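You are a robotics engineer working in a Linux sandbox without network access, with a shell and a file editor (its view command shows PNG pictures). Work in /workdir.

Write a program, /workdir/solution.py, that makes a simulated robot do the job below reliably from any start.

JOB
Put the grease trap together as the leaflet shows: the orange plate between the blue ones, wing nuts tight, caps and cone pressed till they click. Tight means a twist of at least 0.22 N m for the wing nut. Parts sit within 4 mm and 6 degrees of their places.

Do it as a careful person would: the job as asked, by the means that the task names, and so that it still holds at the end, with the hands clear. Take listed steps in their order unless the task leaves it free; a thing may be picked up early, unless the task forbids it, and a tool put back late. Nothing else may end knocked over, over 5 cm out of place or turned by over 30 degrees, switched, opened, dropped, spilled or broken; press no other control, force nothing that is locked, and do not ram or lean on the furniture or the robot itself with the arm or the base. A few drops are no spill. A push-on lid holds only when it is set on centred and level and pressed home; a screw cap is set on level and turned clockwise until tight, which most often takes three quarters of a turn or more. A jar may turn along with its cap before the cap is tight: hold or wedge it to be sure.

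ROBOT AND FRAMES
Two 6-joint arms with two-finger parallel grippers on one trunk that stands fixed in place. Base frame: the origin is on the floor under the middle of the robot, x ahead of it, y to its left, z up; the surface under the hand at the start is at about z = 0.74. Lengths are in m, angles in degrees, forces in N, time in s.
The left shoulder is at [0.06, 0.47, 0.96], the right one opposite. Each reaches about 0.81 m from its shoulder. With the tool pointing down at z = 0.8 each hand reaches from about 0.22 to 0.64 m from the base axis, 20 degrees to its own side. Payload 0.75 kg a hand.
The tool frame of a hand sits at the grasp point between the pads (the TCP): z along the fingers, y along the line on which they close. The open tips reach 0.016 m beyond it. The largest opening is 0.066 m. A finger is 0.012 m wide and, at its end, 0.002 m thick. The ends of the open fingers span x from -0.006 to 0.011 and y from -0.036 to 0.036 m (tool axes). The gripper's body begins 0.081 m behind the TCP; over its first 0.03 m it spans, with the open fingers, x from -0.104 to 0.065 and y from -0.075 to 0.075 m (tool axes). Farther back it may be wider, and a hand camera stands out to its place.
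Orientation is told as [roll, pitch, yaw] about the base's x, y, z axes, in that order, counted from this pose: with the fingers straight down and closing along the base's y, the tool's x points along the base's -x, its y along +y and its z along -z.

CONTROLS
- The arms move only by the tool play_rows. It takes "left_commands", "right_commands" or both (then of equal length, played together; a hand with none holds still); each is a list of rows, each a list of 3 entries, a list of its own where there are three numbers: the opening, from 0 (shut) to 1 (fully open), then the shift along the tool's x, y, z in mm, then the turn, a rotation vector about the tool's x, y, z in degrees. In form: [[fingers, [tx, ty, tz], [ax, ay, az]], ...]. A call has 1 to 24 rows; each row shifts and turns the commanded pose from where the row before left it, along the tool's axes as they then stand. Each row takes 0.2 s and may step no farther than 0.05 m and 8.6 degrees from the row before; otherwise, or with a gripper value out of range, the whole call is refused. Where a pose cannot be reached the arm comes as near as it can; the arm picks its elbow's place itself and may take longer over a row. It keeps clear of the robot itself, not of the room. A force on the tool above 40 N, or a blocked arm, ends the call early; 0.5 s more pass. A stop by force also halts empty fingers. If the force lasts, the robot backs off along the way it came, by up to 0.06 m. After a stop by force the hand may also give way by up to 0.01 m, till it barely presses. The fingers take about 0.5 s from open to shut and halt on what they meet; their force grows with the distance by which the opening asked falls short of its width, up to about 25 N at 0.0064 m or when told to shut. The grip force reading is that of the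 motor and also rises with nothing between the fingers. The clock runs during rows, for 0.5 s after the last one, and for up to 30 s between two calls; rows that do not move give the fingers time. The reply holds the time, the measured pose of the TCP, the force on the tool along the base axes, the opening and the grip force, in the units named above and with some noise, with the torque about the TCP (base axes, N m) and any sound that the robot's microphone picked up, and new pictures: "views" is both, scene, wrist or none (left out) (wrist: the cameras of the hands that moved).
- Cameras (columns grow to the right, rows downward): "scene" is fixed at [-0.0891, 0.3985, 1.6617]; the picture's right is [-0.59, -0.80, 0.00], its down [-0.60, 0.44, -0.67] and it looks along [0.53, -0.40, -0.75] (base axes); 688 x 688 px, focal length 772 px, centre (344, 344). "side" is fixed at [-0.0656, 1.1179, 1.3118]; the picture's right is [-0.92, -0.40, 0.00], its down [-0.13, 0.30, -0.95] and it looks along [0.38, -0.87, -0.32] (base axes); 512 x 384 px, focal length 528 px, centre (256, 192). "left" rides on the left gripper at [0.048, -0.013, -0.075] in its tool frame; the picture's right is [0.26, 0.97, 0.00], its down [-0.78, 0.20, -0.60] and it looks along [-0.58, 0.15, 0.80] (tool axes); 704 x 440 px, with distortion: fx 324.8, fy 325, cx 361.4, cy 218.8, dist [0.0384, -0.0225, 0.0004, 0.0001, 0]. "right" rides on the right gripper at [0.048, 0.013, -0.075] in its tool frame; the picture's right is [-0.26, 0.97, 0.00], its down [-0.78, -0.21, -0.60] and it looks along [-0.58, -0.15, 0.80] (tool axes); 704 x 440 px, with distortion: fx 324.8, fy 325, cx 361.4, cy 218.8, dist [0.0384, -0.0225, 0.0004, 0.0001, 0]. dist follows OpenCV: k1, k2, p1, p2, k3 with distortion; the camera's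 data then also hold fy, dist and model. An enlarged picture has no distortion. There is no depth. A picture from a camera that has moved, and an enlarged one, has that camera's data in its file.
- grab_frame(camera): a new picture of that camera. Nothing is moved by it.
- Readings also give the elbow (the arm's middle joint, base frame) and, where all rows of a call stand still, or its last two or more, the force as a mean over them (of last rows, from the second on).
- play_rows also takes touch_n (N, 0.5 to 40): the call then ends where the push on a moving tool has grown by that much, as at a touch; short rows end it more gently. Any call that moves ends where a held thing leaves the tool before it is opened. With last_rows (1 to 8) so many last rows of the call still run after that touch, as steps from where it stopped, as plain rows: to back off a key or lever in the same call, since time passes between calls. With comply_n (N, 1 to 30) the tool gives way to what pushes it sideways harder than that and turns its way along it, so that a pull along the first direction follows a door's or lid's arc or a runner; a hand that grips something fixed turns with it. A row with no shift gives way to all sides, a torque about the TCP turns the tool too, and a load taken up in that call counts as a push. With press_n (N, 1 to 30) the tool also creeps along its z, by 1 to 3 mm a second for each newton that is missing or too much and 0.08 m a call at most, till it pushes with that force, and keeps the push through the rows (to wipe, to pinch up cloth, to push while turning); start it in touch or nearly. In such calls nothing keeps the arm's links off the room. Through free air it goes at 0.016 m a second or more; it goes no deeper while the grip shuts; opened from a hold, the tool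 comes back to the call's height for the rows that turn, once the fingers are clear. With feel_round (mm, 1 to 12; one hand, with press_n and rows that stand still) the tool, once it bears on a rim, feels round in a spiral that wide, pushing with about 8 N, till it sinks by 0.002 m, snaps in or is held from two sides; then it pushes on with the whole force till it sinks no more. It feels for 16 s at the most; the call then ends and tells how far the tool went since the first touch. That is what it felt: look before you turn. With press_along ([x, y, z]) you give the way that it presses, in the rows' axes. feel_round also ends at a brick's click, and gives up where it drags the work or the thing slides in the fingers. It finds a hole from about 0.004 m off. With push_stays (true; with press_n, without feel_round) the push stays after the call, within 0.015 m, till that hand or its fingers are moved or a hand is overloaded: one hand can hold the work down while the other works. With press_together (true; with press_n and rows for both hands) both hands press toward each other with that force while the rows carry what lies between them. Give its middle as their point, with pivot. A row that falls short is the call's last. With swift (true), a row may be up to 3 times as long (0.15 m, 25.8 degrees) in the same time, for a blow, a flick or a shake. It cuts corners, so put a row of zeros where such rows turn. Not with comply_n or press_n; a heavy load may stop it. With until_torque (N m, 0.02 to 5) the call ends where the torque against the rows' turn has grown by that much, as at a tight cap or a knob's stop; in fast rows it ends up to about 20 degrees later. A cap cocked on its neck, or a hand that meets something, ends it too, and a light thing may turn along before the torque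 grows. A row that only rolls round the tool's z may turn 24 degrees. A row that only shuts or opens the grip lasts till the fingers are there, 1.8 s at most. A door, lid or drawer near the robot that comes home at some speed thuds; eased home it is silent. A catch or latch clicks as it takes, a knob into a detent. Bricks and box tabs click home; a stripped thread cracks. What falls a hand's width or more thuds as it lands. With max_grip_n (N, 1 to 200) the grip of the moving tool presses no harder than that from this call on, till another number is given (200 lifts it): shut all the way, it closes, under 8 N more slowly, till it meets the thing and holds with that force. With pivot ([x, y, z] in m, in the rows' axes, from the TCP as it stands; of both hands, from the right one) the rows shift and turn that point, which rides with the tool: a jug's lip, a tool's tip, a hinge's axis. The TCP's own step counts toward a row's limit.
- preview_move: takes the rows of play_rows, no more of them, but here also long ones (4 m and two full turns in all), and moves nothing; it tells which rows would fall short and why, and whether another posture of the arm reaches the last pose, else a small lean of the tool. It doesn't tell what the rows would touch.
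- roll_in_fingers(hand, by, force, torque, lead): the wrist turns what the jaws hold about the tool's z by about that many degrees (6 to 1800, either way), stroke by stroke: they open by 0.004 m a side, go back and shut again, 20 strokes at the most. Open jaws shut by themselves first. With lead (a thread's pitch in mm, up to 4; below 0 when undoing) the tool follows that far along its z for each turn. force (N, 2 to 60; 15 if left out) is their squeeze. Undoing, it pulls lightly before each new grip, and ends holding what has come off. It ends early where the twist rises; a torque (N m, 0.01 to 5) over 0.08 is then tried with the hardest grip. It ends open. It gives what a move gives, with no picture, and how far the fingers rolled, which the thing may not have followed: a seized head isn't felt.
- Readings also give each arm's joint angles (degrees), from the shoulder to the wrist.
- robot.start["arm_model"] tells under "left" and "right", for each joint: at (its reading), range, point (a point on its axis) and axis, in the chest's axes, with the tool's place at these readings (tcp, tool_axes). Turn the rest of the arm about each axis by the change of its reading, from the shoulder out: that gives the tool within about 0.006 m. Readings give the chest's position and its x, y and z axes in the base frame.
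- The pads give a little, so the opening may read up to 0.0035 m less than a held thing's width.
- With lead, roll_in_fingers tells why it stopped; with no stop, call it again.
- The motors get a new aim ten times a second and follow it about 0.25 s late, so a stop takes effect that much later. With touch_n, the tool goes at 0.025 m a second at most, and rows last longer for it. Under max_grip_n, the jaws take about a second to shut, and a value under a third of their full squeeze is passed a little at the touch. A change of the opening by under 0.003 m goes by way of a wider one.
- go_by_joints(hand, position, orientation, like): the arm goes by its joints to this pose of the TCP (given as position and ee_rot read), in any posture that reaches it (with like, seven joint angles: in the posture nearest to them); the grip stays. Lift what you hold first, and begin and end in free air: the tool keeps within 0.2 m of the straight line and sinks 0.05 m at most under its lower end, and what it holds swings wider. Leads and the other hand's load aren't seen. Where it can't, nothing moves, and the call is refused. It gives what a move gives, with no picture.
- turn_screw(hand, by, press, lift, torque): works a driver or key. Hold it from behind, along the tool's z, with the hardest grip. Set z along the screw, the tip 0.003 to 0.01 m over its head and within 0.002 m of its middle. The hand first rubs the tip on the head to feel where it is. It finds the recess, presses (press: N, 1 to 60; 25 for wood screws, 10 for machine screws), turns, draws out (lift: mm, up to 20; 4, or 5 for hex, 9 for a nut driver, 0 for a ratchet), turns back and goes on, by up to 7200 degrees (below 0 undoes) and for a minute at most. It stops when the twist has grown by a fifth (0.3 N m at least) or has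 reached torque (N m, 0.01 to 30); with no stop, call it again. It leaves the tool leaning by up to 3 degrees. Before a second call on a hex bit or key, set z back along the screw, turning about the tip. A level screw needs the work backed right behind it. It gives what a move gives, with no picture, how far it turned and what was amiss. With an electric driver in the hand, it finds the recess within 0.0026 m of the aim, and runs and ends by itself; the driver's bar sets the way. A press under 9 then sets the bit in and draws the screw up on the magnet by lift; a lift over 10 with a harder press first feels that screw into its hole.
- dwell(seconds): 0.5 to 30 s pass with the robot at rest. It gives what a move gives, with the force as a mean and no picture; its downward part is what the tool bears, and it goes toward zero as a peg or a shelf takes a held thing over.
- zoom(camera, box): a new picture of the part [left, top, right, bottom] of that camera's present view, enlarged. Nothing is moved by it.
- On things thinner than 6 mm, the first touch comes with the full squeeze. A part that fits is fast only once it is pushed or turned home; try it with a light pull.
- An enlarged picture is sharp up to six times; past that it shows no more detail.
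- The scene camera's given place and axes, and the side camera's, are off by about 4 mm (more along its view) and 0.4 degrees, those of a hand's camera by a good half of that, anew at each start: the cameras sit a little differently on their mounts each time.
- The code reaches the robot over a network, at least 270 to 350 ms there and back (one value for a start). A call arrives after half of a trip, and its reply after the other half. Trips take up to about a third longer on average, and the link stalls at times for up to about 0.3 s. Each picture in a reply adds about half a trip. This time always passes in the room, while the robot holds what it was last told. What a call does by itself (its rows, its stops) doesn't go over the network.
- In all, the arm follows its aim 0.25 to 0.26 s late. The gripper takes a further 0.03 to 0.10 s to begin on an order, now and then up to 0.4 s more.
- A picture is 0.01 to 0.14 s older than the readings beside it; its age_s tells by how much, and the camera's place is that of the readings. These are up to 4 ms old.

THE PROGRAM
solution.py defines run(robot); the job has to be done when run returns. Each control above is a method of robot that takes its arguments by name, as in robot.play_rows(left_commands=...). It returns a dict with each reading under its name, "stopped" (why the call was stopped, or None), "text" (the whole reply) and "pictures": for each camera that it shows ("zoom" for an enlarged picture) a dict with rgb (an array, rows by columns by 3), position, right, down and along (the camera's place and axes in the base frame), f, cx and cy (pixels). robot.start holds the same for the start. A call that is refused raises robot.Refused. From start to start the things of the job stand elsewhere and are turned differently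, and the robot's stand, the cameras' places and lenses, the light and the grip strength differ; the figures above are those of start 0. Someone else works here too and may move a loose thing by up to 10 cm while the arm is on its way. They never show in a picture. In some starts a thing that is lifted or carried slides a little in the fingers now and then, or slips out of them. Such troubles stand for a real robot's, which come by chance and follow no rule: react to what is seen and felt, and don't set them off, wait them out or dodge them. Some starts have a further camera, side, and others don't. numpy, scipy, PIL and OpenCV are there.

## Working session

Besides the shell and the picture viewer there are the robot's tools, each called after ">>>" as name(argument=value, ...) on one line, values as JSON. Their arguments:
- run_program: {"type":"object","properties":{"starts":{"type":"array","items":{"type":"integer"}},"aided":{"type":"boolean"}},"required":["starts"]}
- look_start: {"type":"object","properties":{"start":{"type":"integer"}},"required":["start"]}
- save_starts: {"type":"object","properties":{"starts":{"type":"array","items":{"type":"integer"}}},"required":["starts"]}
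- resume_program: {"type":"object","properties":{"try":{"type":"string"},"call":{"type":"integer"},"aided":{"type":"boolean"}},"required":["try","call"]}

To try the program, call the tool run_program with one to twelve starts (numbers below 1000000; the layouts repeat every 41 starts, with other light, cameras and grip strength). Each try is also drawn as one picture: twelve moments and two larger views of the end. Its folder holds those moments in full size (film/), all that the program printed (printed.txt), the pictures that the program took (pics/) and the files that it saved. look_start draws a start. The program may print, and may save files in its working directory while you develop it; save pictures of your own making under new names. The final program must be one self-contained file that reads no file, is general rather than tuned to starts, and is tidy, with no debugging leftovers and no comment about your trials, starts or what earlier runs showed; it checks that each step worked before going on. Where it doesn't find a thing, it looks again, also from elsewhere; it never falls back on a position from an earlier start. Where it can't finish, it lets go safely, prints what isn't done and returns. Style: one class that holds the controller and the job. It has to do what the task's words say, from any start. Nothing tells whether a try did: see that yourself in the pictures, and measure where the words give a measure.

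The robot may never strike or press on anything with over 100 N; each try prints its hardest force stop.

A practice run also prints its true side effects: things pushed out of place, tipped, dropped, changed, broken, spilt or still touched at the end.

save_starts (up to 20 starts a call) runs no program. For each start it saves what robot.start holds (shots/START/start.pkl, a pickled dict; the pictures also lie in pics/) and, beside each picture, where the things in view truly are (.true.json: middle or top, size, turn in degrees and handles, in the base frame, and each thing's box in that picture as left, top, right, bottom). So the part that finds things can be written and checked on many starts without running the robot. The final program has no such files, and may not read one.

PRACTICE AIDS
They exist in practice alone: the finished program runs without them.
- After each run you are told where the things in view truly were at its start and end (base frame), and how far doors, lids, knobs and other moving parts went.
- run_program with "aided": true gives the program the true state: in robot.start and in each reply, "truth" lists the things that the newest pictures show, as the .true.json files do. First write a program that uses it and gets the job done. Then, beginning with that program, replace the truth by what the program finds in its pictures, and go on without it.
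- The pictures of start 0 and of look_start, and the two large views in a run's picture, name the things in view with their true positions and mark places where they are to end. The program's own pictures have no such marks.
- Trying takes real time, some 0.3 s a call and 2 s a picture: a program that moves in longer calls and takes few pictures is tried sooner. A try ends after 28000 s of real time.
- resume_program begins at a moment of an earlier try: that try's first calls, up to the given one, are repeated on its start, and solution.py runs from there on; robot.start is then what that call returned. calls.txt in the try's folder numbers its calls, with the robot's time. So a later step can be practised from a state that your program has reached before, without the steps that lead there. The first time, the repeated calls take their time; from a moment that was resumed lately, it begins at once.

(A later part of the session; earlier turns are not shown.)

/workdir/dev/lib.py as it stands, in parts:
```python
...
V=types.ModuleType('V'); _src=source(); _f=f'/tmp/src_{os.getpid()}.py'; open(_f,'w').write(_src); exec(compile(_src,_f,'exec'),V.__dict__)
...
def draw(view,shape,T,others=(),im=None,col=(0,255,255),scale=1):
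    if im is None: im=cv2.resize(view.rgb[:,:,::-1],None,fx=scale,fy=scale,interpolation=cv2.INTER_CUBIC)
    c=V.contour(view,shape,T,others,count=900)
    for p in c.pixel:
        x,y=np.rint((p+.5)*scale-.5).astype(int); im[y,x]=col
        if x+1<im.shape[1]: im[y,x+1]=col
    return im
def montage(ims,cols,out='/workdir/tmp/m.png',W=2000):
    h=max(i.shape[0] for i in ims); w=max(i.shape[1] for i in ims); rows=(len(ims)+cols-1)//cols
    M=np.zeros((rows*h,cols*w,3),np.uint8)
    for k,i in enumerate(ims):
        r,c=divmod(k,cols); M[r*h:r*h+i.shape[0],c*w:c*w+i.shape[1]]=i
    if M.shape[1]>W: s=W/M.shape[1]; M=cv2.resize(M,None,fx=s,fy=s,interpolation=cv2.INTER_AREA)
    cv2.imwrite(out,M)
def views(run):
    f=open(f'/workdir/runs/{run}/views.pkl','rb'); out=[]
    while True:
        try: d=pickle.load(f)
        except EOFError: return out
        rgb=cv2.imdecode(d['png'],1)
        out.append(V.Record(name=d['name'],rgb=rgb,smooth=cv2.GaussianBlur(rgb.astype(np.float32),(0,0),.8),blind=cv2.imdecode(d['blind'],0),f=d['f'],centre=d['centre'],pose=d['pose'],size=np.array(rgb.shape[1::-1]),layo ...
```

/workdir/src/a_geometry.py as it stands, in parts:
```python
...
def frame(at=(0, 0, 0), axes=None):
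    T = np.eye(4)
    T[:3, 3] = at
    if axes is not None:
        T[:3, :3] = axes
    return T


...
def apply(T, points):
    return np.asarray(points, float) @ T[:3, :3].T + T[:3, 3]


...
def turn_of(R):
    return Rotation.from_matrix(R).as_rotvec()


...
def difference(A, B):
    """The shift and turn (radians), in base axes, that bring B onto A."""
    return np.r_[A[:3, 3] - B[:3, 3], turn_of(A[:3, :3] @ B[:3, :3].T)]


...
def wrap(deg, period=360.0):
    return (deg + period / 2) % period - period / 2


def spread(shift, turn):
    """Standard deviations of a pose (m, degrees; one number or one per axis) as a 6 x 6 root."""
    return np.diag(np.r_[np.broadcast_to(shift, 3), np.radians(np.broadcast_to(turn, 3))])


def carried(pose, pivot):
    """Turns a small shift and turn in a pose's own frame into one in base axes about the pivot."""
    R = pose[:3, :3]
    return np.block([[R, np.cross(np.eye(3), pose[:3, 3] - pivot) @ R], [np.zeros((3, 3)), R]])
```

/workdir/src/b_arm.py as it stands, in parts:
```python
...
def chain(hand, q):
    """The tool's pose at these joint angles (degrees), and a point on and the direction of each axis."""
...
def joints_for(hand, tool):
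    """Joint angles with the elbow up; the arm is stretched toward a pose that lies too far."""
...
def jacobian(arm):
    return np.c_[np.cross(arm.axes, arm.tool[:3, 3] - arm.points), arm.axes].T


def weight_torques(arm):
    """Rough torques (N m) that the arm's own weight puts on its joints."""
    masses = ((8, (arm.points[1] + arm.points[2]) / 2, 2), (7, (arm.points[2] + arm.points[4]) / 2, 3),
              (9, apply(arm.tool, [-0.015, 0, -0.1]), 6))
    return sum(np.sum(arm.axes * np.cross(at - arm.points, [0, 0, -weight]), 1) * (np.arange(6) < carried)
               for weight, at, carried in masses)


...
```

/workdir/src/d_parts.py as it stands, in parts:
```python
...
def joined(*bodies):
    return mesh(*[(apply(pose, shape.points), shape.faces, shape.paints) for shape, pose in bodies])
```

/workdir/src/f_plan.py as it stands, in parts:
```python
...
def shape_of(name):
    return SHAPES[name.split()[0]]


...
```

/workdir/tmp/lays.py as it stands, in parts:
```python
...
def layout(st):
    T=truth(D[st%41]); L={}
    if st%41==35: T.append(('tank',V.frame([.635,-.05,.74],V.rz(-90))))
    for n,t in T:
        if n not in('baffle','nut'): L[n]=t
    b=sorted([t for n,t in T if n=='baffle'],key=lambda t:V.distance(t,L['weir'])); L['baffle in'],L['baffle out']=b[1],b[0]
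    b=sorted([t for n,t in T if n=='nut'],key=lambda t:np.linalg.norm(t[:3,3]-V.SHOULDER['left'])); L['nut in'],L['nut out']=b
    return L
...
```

View /workdir/tmp/m.png

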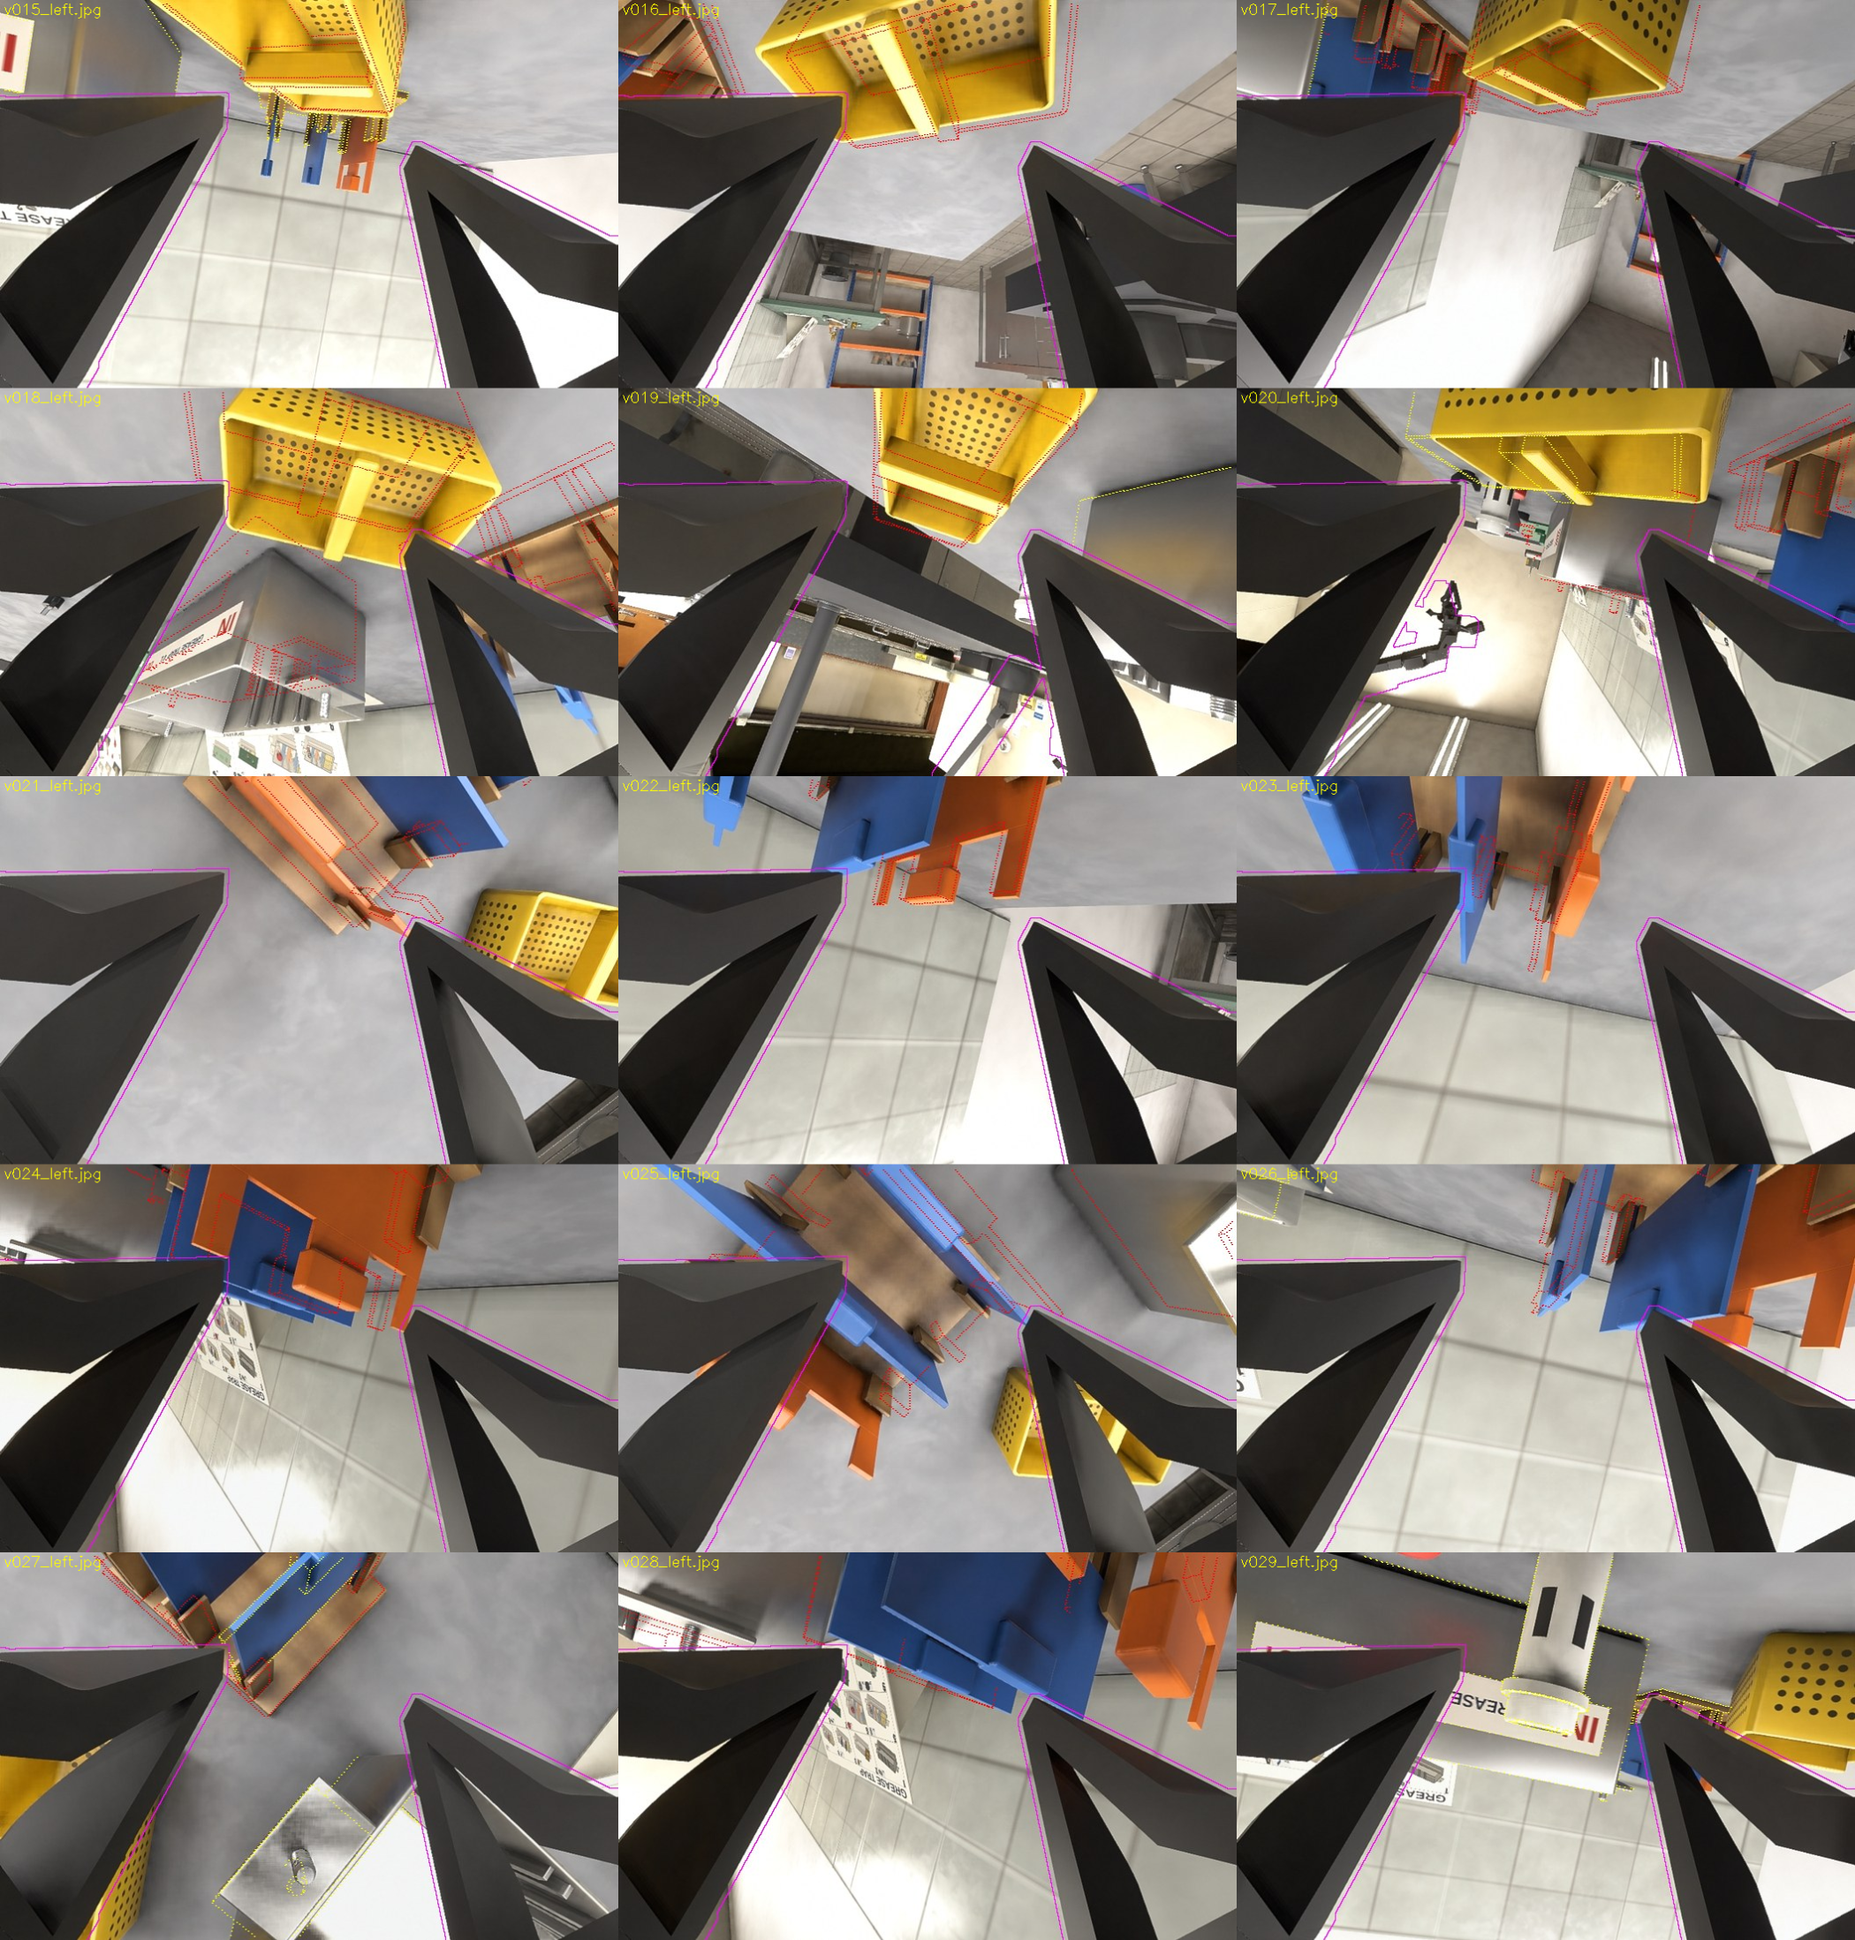

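```bash
cd /workdir; ls runs/018_start1/pics | head -8; cat runs/018_start1/pics/$(ls runs/018_start1/pics | grep json | head -1); cat > tmp/c1.py <<'E'
from lays import *
W=views('018_start1'); L=layout(1)
js=sorted(glob.glob('/workdir/runs/018_start1/pics/*zoom*.json')); print(len(W),len(js))
rack=V.frame([.657,.241,.74],V.rz(-90)); L['rack']=rack
def one(k):
    v=W[k]; Lk=dict(L)
    if k>0: Lk['basket']=V.frame([.441,.197,.74],V.rz(124))
    del Lk['vent']
    others=[(V.shape_of('basket'),Lk.pop('basket'))] if k>5 else []
    S=V.joined(*[(V.shape_of(n),T) for n,T in Lk.items()])
    tgt=v.fits['target']; pivot=V.apply(v.layout[tgt],V.shape_of(tgt).middle)
    g=v.layout['tank']@V.inv(L['tank']); g=V.frame(v.layout['tank'][:3,3]-L['tank'][:3,3])
    best=None
    for root in (V.spread(.004,1),V.spread(.008,2),V.spread(.012,3)):
        r=V.fit([v],S,g,root,others,pivot,rounds=4)
        r=V.fit([v],S,r.pose,V.spread(.002,.6),others,pivot,rounds=3)
        if best is None or r.match>best.match: best=r
    im=draw(v,S,best.pose,others); cv2.putText(im,f'{k} {best.match:.2f}',(5,20),0,.7,(0,0,255),2)
    cam=V.inv(best.pose)@v.pose
    print(k,v.name,tgt,f'{best.match:.2f}',best.count,flush=True)
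    return dict(k=k,name=v.name,cam=cam,info=best.information,pivot=pivot,match=best.match,im=im,read=json.load(open(js[k])),tgt=tgt)
from multiprocessing import Pool
R=Pool(2).map(one,range(len(W)),1); pickle.dump(R,open('/workdir/tmp/c1.pkl','wb'))
E
OMP_NUM_THREADS=1 timeout 560 python3 tmp/c1.py | sort -n | awk '{printf "%s %s %s %s | ", $1,$3,$(NF-1),$NF} END{print ""}'
```

```text
036_zoom.json
036_zoom.png
039_zoom.json
039_zoom.png
041_zoom.json
041_zoom.png
046_zoom.json
046_zoom.png
{"position": [0.2746, 0.1845, 0.85], "right": [-0.1573, 0.9667, -0.202], "down": [-0.0193, 0.2014, 0.9793], "along": [0.9873, 0.1579, -0.013], "f": 325.5, "cx": 362.3, "cy": 219.8, "age_s": 0.046}0 basket 0.65 252 | 1 basket 0.73 358 | 2 basket 0.78 288 | 3 basket 0.72 276 | 4 basket 0.76 151 | 5 basket 0.75 250 | 6 weir 0.67 270 | 7 weir 0.75 344 | 8 weir 0.66 349 | 9 weir 0.78 170 | 10 baffle 0.71 263 | 11 baffle 0.75 300 | 12 baffle 0.74 255 | 13 baffle 0.67 212 | 14 pipe 0.78 146 | 15 pipe 0.80 157 | 16 pipe 0.76 137 | 17 pipe 0.75 276 | 18 pipe 0.69 177 | 19 pipe 0.71 161 | 20 cap 0.69 180 | 21 cap 0.76 187 | 22 cap 0.73 230 | 23 cap 0.64 159 | 24 nut 0.85 314 | 25 nut 0.78 144 | 26 nut 0.74 338 | 27 nut 0.76 176 | 28 nut 0.73 205 | 29 nut 0.73 428 | 30 cone 0.75 266 | 31 cone 0.68 133 | 32 cone 0.77 239 | 33 cone 0.75 191 | 34 vent 0.72 231 | 35 vent 0.67 152 | 36 vent 0.67 95 | 37 vent 0.70 528 | 38 lid 0.60 262 | 39 lid 0.62 191 | 40 lid 0.65 257 | 41 lid 0.65 486 | 42 lid 0.51 384 | 43 lid 0.61 737 | 44 tank 0.73 355 | 45 tank 0.68 316 | 46 tank 0.78 279 | 47 tank 0.72 312 | 48 tank 0.78 164 | 49  49 49 | 
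```

```bash
cd /workdir; cat > tmp/c2.py <<'E'
from lays import *
from scipy.optimize import least_squares
R=pickle.load(open('/workdir/tmp/c1.pkl','rb')); cp=pickle.load(open('/workdir/runs/016_start1/cp_20_surveyed.pkl','rb'))
def data(h):
    out=[]
    for r in R:
        if h not in r['name']: continue
        j=r['read']; C=V.frame(j['position'],V.Rotation.from_matrix(np.c_[j['right'],j['down'],j['along']]).as_matrix())
        T=C@V.inv(cp['arms'][h].mount); q=V.joints_for(h,T)
        tool=r['cam']@V.inv(cp['bodies'][h+' camera'].place)
        cov=np.linalg.inv(r['info']+np.eye(6)*1e2)+V.spread(.0005,.1)**2
        out.append(V.Record(k=r['k'],q=q,tool=tool,T=T,pivot=r['pivot'],W=np.linalg.cholesky(np.linalg.inv(cov)).T,w=V.weight_torques(V.chain(h,q)),tgt=r['tgt']))
    return out
if __name__=='__main__':
  for h in V.HANDS:
    print(h)
    for d in data(h):
        dq=V.wrap(V.joints_for(h,d.tool)-d.q); e=V.difference(d.tool,d.T)
        print(f'{d.k:2d} q',d.q.round(0),'tau',d.w.round(2),'dq',dq.round(2),'dp',(e[:3]*1000).round(1))
E
python3 tmp/c2.py
```

```text
left
 0 q [ -62.   20.  130.   91.   46. -141.] tau [ 0.    5.4   2.26 -0.36 -0.62  0.  ] dq [ 1.76  0.96 -0.31  2.56  1.89 -0.08] dp [13.6  8.4  2.3]
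 1 q [ -47.   41.   67.   15.   88. -141.] tau [ 0.    8.08  3.23 -0.29 -0.35 -0.  ] dq [ 0.6   1.86 -2.78  0.83  3.29  1.45] dp [ 5.   6.  -0.1]
 2 q [ -66.   54.   59.   45.  101. -133.] tau [ 0.    8.58  3.   -0.62 -0.51 -0.01] dq [ 0.94  1.83 -2.57  1.18  2.77  2.13] dp [7.1 6.  1.1]
 3 q [-32.  14. 111. -15.  39.  35.] tau [ 0.    6.07  3.42  0.16  0.33 -0.  ] dq [ 0.75  1.08 -1.3   0.3   2.79  1.25] dp [ 0.3  5.  -3.7]
 4 q [-21.  56.  48. -29. 105. 125.] tau [ 0.    8.82  3.18  0.49 -0.46 -0.01] dq [ 0.54  2.57 -4.8   0.12  4.47  0.06] dp [3.  6.4 1.9]
 5 q [ -6.  28. 113. -69.  60. 132.] tau [ 0.    6.29  2.44  0.5  -0.55 -0.  ] dq [ 0.42  1.2  -1.92  0.63  2.79  0.36] dp [ 2.3 -1.1  2.8]
 6 q [  -9.   41.   62.  -18.   65. -125.] tau [0.   8.63 3.77 0.15 0.1  0.  ] dq [ 0.23  2.28 -4.32  0.35  4.14  0.07] dp [ 2.3  1.3 -0.8]
 7 q [ -41.   35.   88.   67.   54. -113.] tau [ 0.    7.88  3.42 -0.62 -0.26 -0.01] dq [ 0.77  1.4  -2.39 -0.42  2.48  2.32] dp [7.4 8.4 1.2]
 8 q [-20.  38.  64.   7.  57. -24.] tau [ 0.    8.77  4.09 -0.13  0.42 -0.  ] dq [ 0.33  2.17 -4.01 -0.21  4.58  1.21] dp [ 1.3  3.5 -2.7]
 9 q [  3.  37.  88. -70.  50. 107.] tau [ 0.    8.    3.44  0.58 -0.26 -0.  ] dq [ 0.04  1.32 -2.65  1.3   2.87 -1.27] dp [ 2.  -4.1  2. ]
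10 q [ -20.   48.   48.  -15.   68. -138.] tau [0.   9.15 3.87 0.13 0.14 0.  ] dq [ 0.48  2.78 -5.23  0.26  4.55  0.38] dp [ 2.9  3.8 -2.1]
11 q [ -40.   33.   95.   83.   30. -110.] tau [ 0.    7.87  3.58 -0.39 -0.22 -0.01] dq [ 0.87  1.22 -2.32 -2.26  2.05  3.92] dp [11.4  9.   0.7]
12 q [-46.  50.  52.  41.  69.  92.] tau [ 0.    9.21  3.82 -0.44  0.06  0.01] dq [ 1.03  2.03 -3.95 -0.52  3.64  2.98] dp [ 6.7 10.6 -0.4]
13 q [ -8.  35.  91. -74.  41. 103.] tau [ 0.    7.97  3.57  0.51 -0.21 -0.  ] dq [ 0.22  1.31 -2.72  2.25  2.83 -1.97] dp [ 2.3 -3.7  1.3]
14 q [ -77.   43.   89.   70.   56. -123.] tau [ 0.    7.96  3.02 -0.58 -0.41 -0.01] dq [ 1.46  0.53 -0.56  0.45  1.62  1.95] dp [14.6  9.4  1.1]
15 q [ -72.   56.   53.   39.   81. -111.] tau [ 0.    9.07  3.45 -0.63 -0.22 -0.  ] dq [ 1.22  1.19 -1.76  0.27  2.47  2.34] dp [10.4  9.8 -0.9]
16 q [-55.  49.  55.  -0.  74. -85.] tau [ 0.    9.01  3.68 -0.12  0.04 -0.  ] dq [ 1.05  1.94 -3.41 -0.09  4.19  1.77] dp [ 6.4  8.  -1.7]
17 q [-55.  35.  84.  -3.  39.   6.] tau [ 0.    8.15  3.74  0.04  0.46 -0.  ] dq [ 1.14  1.22 -1.94 -0.29  3.94  2.14] dp [ 5.6  9.  -5.3]
18 q [-48.  53.  47. -20.  84. 103.] tau [ 0.    9.12  3.63  0.42 -0.09  0.  ] dq [ 0.89  2.21 -4.03  0.74  4.74  0.82] dp [ 5.8  9.5 -1.2]
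19 q [-38.  31. 109. -92.  39. 126.] tau [ 0.    7.08  2.92  0.4  -0.49 -0.  ] dq [ 1.03  1.02 -2.11  3.16  2.73 -1.95] dp [ 3.8 -0.6  1.9]
right
20 q [  44.   59.   40.   13.   97. -136.] tau [ 0.    9.13  3.37 -0.29 -0.33  0.  ] dq [-0.24  1.63 -3.13 -0.88  3.16 -1.99] dp [ 2.6 -5.2  0.5]
21 q [ 49.  29.  98.   7.  33. -16.] tau [ 0.    7.38  3.44 -0.06  0.43  0.  ] dq [-0.48  0.99 -1.78 -0.13  3.04 -3.18] dp [ 2.1 -2.9 -2.6]
22 q [ 59.  50.  59. -18.  80. 125.] tau [ 0.    8.71  3.36  0.36 -0.22  0.  ] dq [-0.4   0.79 -1.53 -0.57  2.13 -2.7 ] dp [ 4.1 -4.7  1.5]
23 q [ 72.  41. 102. -79.  51. 137.] tau [ 0.    7.36  2.52  0.46 -0.55  0.01] dq [-0.67  0.34 -0.86 -0.85  1.28 -2.62] dp [ 8.9 -1.   4.6]
24 q [  53.   49.   64.    7.   85. -156.] tau [ 0.    8.38  3.06 -0.15 -0.4   0.  ] dq [-0.52  0.63 -1.36 -0.52  2.12 -2.7 ] dp [ 4.  -4.7  2. ]
25 q [  40.   22.  121.   77.   30. -115.] tau [ 0.    6.05  2.66 -0.31 -0.3   0.  ] dq [-0.37  0.63 -1.62 -3.32  2.5   0.57] dp [-0.8  3.   1.6]
26 q [  47.   38.   86.   21.   62. -112.] tau [ 0.    7.69  3.06 -0.34 -0.15 -0.  ] dq [-0.44  0.72 -1.25 -0.56  2.23 -2.01] dp [ 1.7 -3.9 -0.3]
27 q [56. 36. 85.  1. 57. 28.] tau [0.   7.87 3.34 0.05 0.15 0.  ] dq [-0.48  0.97 -1.85 -0.38  3.08 -2.81] dp [ 3.2 -4.4 -0.1]
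28 q [ 71.  57.  57. -28.  93. 138.] tau [ 0.    8.67  3.01  0.45 -0.48  0.  ] dq [-0.39  0.44 -0.9  -0.93  1.68 -2.56] dp [ 4.8 -4.   3.4]
29 q [ 61.  48.  66.  -9.  83. 156.] tau [ 0.    8.33  3.07  0.18 -0.37  0.  ] dq [-0.36  0.4  -0.94 -0.8   1.78 -2.53] dp [ 4.2 -4.6  2.4]
30 q [  38.   40.   73.   12.   82. -143.] tau [ 0.    7.88  3.13 -0.25 -0.34  0.  ] dq [-0.07  1.24 -2.25 -1.16  2.8  -2.07] dp [ 2.5 -3.5  0.7]
31 q [  19.   28.  123.   87.   49. -142.] tau [ 0.    6.    2.1  -0.36 -0.64  0.  ] dq [ 0.19  0.86 -1.95 -1.96  1.94 -0.62] dp [1.  5.9 2.7]
32 q [ 54.  34.  88. -19.  66. 125.] tau [ 0.    7.37  3.01  0.33 -0.22  0.  ] dq [-0.53  0.8  -1.55 -0.39  2.14 -2.83] dp [ 5.  -3.8  1.6]
33 q [ 70.  28. 123. -88.  48. 147.] tau [ 0.    5.97  2.06  0.35 -0.64  0.01] dq [-0.94  0.28 -1.03 -0.79  1.07 -2.91] dp [9.9 0.6 5.1]
34 q [  25.   34.   90.    9.   73. -156.] tau [ 0.    7.09  2.74 -0.16 -0.38 -0.  ] dq [ 0.18  1.17 -2.26 -1.33  2.8  -1.8 ] dp [ 2.5 -1.9  1.6]
35 q [   0.   33.  122.   74.   57. -148.] tau [ 0.    5.87  1.61 -0.34 -0.69  0.  ] dq [ 0.22  0.89 -2.42 -2.29  2.45  0.04] dp [2.9 3.7 3.3]
36 q [ 31.  16. 128.  -2.  14.   5.] tau [0.   5.46 2.67 0.01 0.46 0.  ] dq [-0.2   0.83 -1.62 -0.1   2.96 -2.79] dp [ 1.1 -1.5 -2.3]
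37 q [ 53.  33. 102. -38.  67. 138.] tau [ 0.    6.65  2.37  0.42 -0.47  0.  ] dq [-0.65  0.6  -1.23 -0.67  1.73 -2.78] dp [ 6.4 -3.8  3.2]
38 q [ -39.   14.  144.   95.   48. -152.] tau [ 0.    4.37  1.73 -0.28 -0.71  0.  ] dq [ 1.48  0.3  -1.04 -0.23  1.   -1.07] dp [7.5 7.3 3.8]
39 q [ -14.   30.   85.   15.   79. -136.] tau [ 0.    7.15  3.11 -0.29 -0.31  0.  ] dq [ 0.52  1.59 -2.72 -1.06  3.04 -1.38] dp [1.6 0.4 0.7]
40 q [ -35.   44.   82.   43.   90. -136.] tau [ 0.    7.67  2.61 -0.55 -0.58  0.  ] dq [ 0.57  0.81 -1.33 -0.48  1.83 -1.66] dp [-0.1  3.5  0.7]
41 q [ -5.   3. 126.   4.  29.  -5.] tau [ 0.    4.9   3.36 -0.03  0.45  0.  ] dq [ 0.57  1.36 -1.92 -1.41  2.88 -0.96] dp [ 1.3  1.7 -2.5]
42 q [ 29.  40.  91. -44.  83. 140.] tau [ 0.    7.23  2.47  0.52 -0.59  0.01] dq [-0.85  2.12 -0.33 -2.8   1.22 -3.86] dp [  2.8 -13.2  -5.9]
43 q [  3.  33.  79.  -9.  85. 157.] tau [ 0.    7.42  3.11  0.17 -0.37  0.  ] dq [ 0.1   0.89 -1.59 -0.67  2.01 -2.13] dp [ 0.6 -1.6  1.7]
44 q [  44.   33.   69.   -5.   57. -161.] tau [ 0.    8.15  3.85  0.03  0.19 -0.  ] dq [-0.05  1.02 -1.58 -1.06  2.1  -2.24] dp [ 2.4 -3.2 -2.4]
45 q [  19.   39.   81.   64.   58. -103.] tau [ 0.    8.24  3.56 -0.66 -0.2   0.  ] dq [ 0.12  0.93 -1.98 -1.73  2.24 -0.73] dp [-2.   1.8 -0.4]
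46 q [ 33.  24.  94.  36.  28. -51.] tau [ 0.    7.47  3.93 -0.25  0.43  0.  ] dq [-0.02  0.92 -1.74 -1.95  2.67 -1.07] dp [-0.8  1.5 -2.8]
47 q [ 49.  46.  45. -14.  75.  53.] tau [0.   9.2  4.06 0.31 0.3  0.01] dq [-0.19  1.32 -2.56 -0.55  2.88 -2.68] dp [ 2.  -4.5 -0.3]
48 q [ 63.  34.  89. -67.  49. 109.] tau [ 0.    7.85  3.53  0.59 -0.2   0.01] dq [-0.3   0.9  -1.42 -0.66  1.94 -2.51] dp [ 7.1 -2.7  2.3]
```

```bash
cd /workdir; cat > tmp/c3.py <<'E'
from c2 import *
def feats(h,d,groups):
    a=V.chain(h,d.q); J=V.carried(V.frame(a.tool[:3,3]),d.pivot)@V.jacobian(a); F=[]; N=[]; r=np.radians(d.q)
    def add(n,M,s):
        for k in range(M.shape[1]): F.append(M[:,k]*np.broadcast_to(s,M.shape[1])[k]); N.append((f'{n}{k}',np.broadcast_to(s,M.shape[1])[k]))
    D=np.radians(1)
    for g in groups:
        if g=='off': add(g,J*D,3.)
        if g=='flex': add(g,(J*d.w*D)[:,1:5],np.array([.3,.6,2,2]))
        if g=='bt': add(g,np.eye(6,3)*.001,5.)
        if g=='br': add(g,V.carried(V.frame(V.SHOULDER[h]),d.pivot)[:,3:5]*D,1.)
        if g=='tt': add(g,V.carried(a.tool,d.pivot)[:,:3]*.001,5.)
        if g=='tr': add(g,V.carried(a.tool,d.pivot)[:,3:5]*D,3.)
        if g=='len': add(g,np.c_[np.r_[a.links[0][:,2],0,0,0],np.r_[a.links[1][:,0],0,0,0]]*.001,5.)
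        if g=='gain': add(g,J*r*D,2.)
        if g=='sin': add(g,J*np.sin(r)*D,1.5); add('cos',J*np.cos(r)*D,1.5)
        if g=='sin2': add(g,J*np.sin(2*r)*D,.7); add('cos2',J*np.cos(2*r)*D,.7)
        if g=='play': add(g,(J*np.tanh(d.w/.05)*D)[:,3:5],.7)
        if g=='wr': add(g,V.carried(V.frame(a.tool[:3,3]),d.pivot)[:,3:]*D,3.)
    return np.array(F).T,N
def run(h,groups,show=False):
    Ds=[d for d in data(h) if d.k!=42]; A=[];b=[];raw=[]
    for d in Ds:
        F,N=feats(h,d,groups); M=d.tool@V.inv(d.T); e=np.r_[V.apply(M,d.pivot)-d.pivot,V.turn_of(M[:3,:3])]; A.append(d.W@F); b.append(d.W@e); raw.append((F,e))
    A=np.vstack(A); b=np.concatenate(b); H=A.T@A+np.eye(A.shape[1]); x=np.linalg.solve(H,A.T@b); sd=np.sqrt(np.diag(np.linalg.inv(H)))
    res=np.array([e-F@x for F,e in raw]); ev=np.sum((b-A@x)**2)+x@x+np.linalg.slogdet(H)[1]
    print(h,groups,f'chi2/n {np.mean((b-A@x)**2):.2f} ev {ev:.0f} rms mm',np.sqrt(np.mean(res[:,:3]**2,0))*1000,'deg',np.degrees(np.sqrt(np.mean(res[:,3:]**2,0))))
    if show: print('    ',' '.join(f'{n}={v*s:.2f}±{u*s:.1f}' for (n,s),v,u in zip(N,x,sd)))
    if show>1:
        for d,r in zip(Ds,res): print(d.k,r[:3]*1000,np.degrees(r[3:]))
if __name__=='__main__':
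  for h in V.HANDS:
    base=['off','flex','bt']
    run(h,base,True)
    for g in (['br'],['tt'],['tr'],['tt','tr'],['len'],['gain'],['sin'],['sin','sin2'],['play'],['wr']): run(h,base+g)
    run(h,base+['tt','tr','wr','len','br','gain','sin','play'],True)
E
python3 tmp/c3.py
```

```text
left ['off', 'flex', 'bt'] chi2/n 3.90 ev 578 rms mm [0.83 0.96 1.07] deg [0.23 0.32 0.12]
     off0=0.14±0.0 off1=-0.50±0.2 off2=1.01±0.2 off3=0.16±0.0 off4=2.39±0.0 off5=0.80±0.0 flex0=0.03±0.0 flex1=-0.15±0.0 flex2=0.15±0.0 flex3=0.35±0.1 bt0=10.83±0.3 bt1=-0.53±0.3 bt2=-0.60±0.5
left ['off', 'flex', 'bt', 'br'] chi2/n 2.81 ev 460 rms mm [0.79 0.87 0.63] deg [0.17 0.3  0.13]
left ['off', 'flex', 'bt', 'tt'] chi2/n 2.99 ev 489 rms mm [0.6  0.53 0.93] deg [0.22 0.32 0.12]
left ['off', 'flex', 'bt', 'tr'] chi2/n 3.55 ev 554 rms mm [0.76 0.95 1.01] deg [0.24 0.29 0.11]
left ['off', 'flex', 'bt', 'tt', 'tr'] chi2/n 2.67 ev 468 rms mm [0.59 0.57 0.91] deg [0.22 0.28 0.11]
left ['off', 'flex', 'bt', 'len'] chi2/n 3.88 ev 585 rms mm [0.84 0.97 1.08] deg [0.23 0.32 0.12]
left ['off', 'flex', 'bt', 'gain'] chi2/n 3.16 ev 534 rms mm [0.63 1.03 0.82] deg [0.21 0.29 0.12]
left ['off', 'flex', 'bt', 'sin'] chi2/n 3.11 ev 550 rms mm [0.61 1.03 0.8 ] deg [0.2  0.29 0.13]
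left ['off', 'flex', 'bt', 'sin', 'sin2'] chi2/n 2.98 ev 565 rms mm [0.64 0.98 0.79] deg [0.19 0.3  0.12]
left ['off', 'flex', 'bt', 'play'] chi2/n 3.74 ev 570 rms mm [0.75 0.98 1.05] deg [0.22 0.32 0.12]
left ['off', 'flex', 'bt', 'wr'] chi2/n 3.48 ev 550 rms mm [0.83 0.93 1.06] deg [0.19 0.29 0.13]
left ['off', 'flex', 'bt', 'tt', 'tr', 'wr', 'len', 'br', 'gain', 'sin', 'play'] chi2/n 1.11 ev 413 rms mm [0.33 0.34 0.46] deg [0.16 0.19 0.09]
     off0=0.34±0.6 off1=-0.91±1.0 off2=0.04±1.4 off3=-0.07±0.1 off4=1.70±1.2 off5=0.76±0.1 flex0=0.07±0.1 flex1=0.07±0.1 flex2=-0.67±0.4 flex3=0.04±0.2 bt0=11.96±0.9 bt1=-1.30±0.8 bt2=-4.96±2.1 tt0=0.99±0.2 tt1=-0.89±0.1 tt2=-0.67±0.4 tr0=0.13±0.0 tr1=0.22±0.1 wr0=0.52±0.2 wr1=0.48±0.2 wr2=-0.10±0.1 len0=-3.39±1.1 len1=-0.30±0.9 br0=-0.43±0.2 br1=-0.98±0.2 gain0=0.19±0.8 gain1=0.41±1.2 gain2=0.28±0.8 gain3=0.94±0.4 gain4=0.53±1.0 gain5=0.10±0.1 sin0=0.10±0.7 sin1=0.28±1.1 sin2=-0.20±0.3 sin3=-1.58±0.7 sin4=-0.05±0.5 sin5=-0.16±0.1 cos0=-0.01±0.5 cos1=-0.01±0.9 cos2=-0.20±0.9 cos3=-0.10±0.1 cos4=0.49±1.0 cos5=-0.02±0.1 play0=0.06±0.0 play1=-0.02±0.0
right ['off', 'flex', 'bt'] chi2/n 1.80 ev 414 rms mm [0.44 0.55 0.41] deg [0.22 0.24 0.19]
     off0=0.21±0.0 off1=0.51±0.1 off2=-0.35±0.1 off3=-0.77±0.0 off4=1.92±0.0 off5=-1.90±0.0 flex0=-0.04±0.0 flex1=0.02±0.0 flex2=0.43±0.1 flex3=0.28±0.1 bt0=6.20±0.2 bt1=0.37±0.2 bt2=0.67±0.3
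right ['off', 'flex', 'bt', 'br'] chi2/n 1.76 ev 420 rms mm [0.44 0.54 0.4 ] deg [0.21 0.24 0.19]
right ['off', 'flex', 'bt', 'tt'] chi2/n 1.70 ev 417 rms mm [0.37 0.53 0.39] deg [0.21 0.24 0.19]
right ['off', 'flex', 'bt', 'tr'] chi2/n 1.38 ev 362 rms mm [0.4  0.49 0.39] deg [0.19 0.2  0.19]
right ['off', 'flex', 'bt', 'tt', 'tr'] chi2/n 1.36 ev 377 rms mm [0.36 0.48 0.41] deg [0.19 0.2  0.19]
right ['off', 'flex', 'bt', 'len'] chi2/n 1.69 ev 406 rms mm [0.45 0.54 0.3 ] deg [0.21 0.23 0.19]
right ['off', 'flex', 'bt', 'gain'] chi2/n 1.65 ev 434 rms mm [0.45 0.55 0.3 ] deg [0.21 0.23 0.18]
right ['off', 'flex', 'bt', 'sin'] chi2/n 1.64 ev 456 rms mm [0.39 0.56 0.32] deg [0.2  0.23 0.18]
right ['off', 'flex', 'bt', 'sin', 'sin2'] chi2/n 1.55 ev 478 rms mm [0.41 0.53 0.32] deg [0.21 0.23 0.15]
right ['off', 'flex', 'bt', 'play'] chi2/n 1.77 ev 421 rms mm [0.47 0.55 0.4 ] deg [0.21 0.24 0.18]
right ['off', 'flex', 'bt', 'wr'] chi2/n 1.74 ev 430 rms mm [0.44 0.54 0.39] deg [0.21 0.24 0.19]
right ['off', 'flex', 'bt', 'tt', 'tr', 'wr', 'len', 'br', 'gain', 'sin', 'play'] chi2/n 1.08 ev 474 rms mm [0.31 0.45 0.34] deg [0.18 0.17 0.17]
     off0=0.04±0.2 off1=0.44±0.8 off2=-2.23±1.0 off3=-0.83±0.1 off4=1.64±0.9 off5=-2.10±0.1 flex0=-0.07±0.1 flex1=0.11±0.1 flex2=-0.62±0.3 flex3=-0.17±0.2 bt0=6.49±0.6 bt1=0.31±0.4 bt2=-0.45±1.5 tt0=0.33±0.2 tt1=0.06±0.1 tt2=-0.14±0.4 tr0=-0.12±0.0 tr1=0.27±0.1 wr0=-0.06±0.1 wr1=0.10±0.1 wr2=-0.25±0.1 len0=-0.46±0.9 len1=-2.22±0.8 br0=0.03±0.1 br1=0.09±0.1 gain0=0.33±0.4 gain1=0.43±1.1 gain2=0.74±0.6 gain3=0.40±0.3 gain4=0.40±0.9 gain5=0.07±0.0 sin0=-0.30±0.4 sin1=0.17±1.0 sin2=-0.07±0.1 sin3=-0.87±0.5 sin4=-0.12±0.6 sin5=-0.25±0.1 cos0=0.17±0.2 cos1=0.23±0.7 cos2=0.38±0.6 cos3=0.05±0.1 cos4=0.24±0.8 cos5=-0.01±0.0 play0=0.04±0.0 play1=0.06±0.0
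```

```bash
cd /workdir; cat > tmp/c4.py <<'E'
from lays import *
R=pickle.load(open('/workdir/tmp/c1.pkl','rb')); W=views('018_start1')
ims=[]
for k in map(int,sys.argv[1:]):
    ims.append(cv2.resize(W[k].rgb[:260,130:600,::-1],None,fx=2.1,fy=2.1,interpolation=cv2.INTER_CUBIC)); cv2.putText(ims[-1],str(k),(5,25),0,1,(0,0,255),2)
montage(ims,2)
E
python3 tmp/c4.py 0 2 3 5 17 19 31 32
```

```text
(no output)
```

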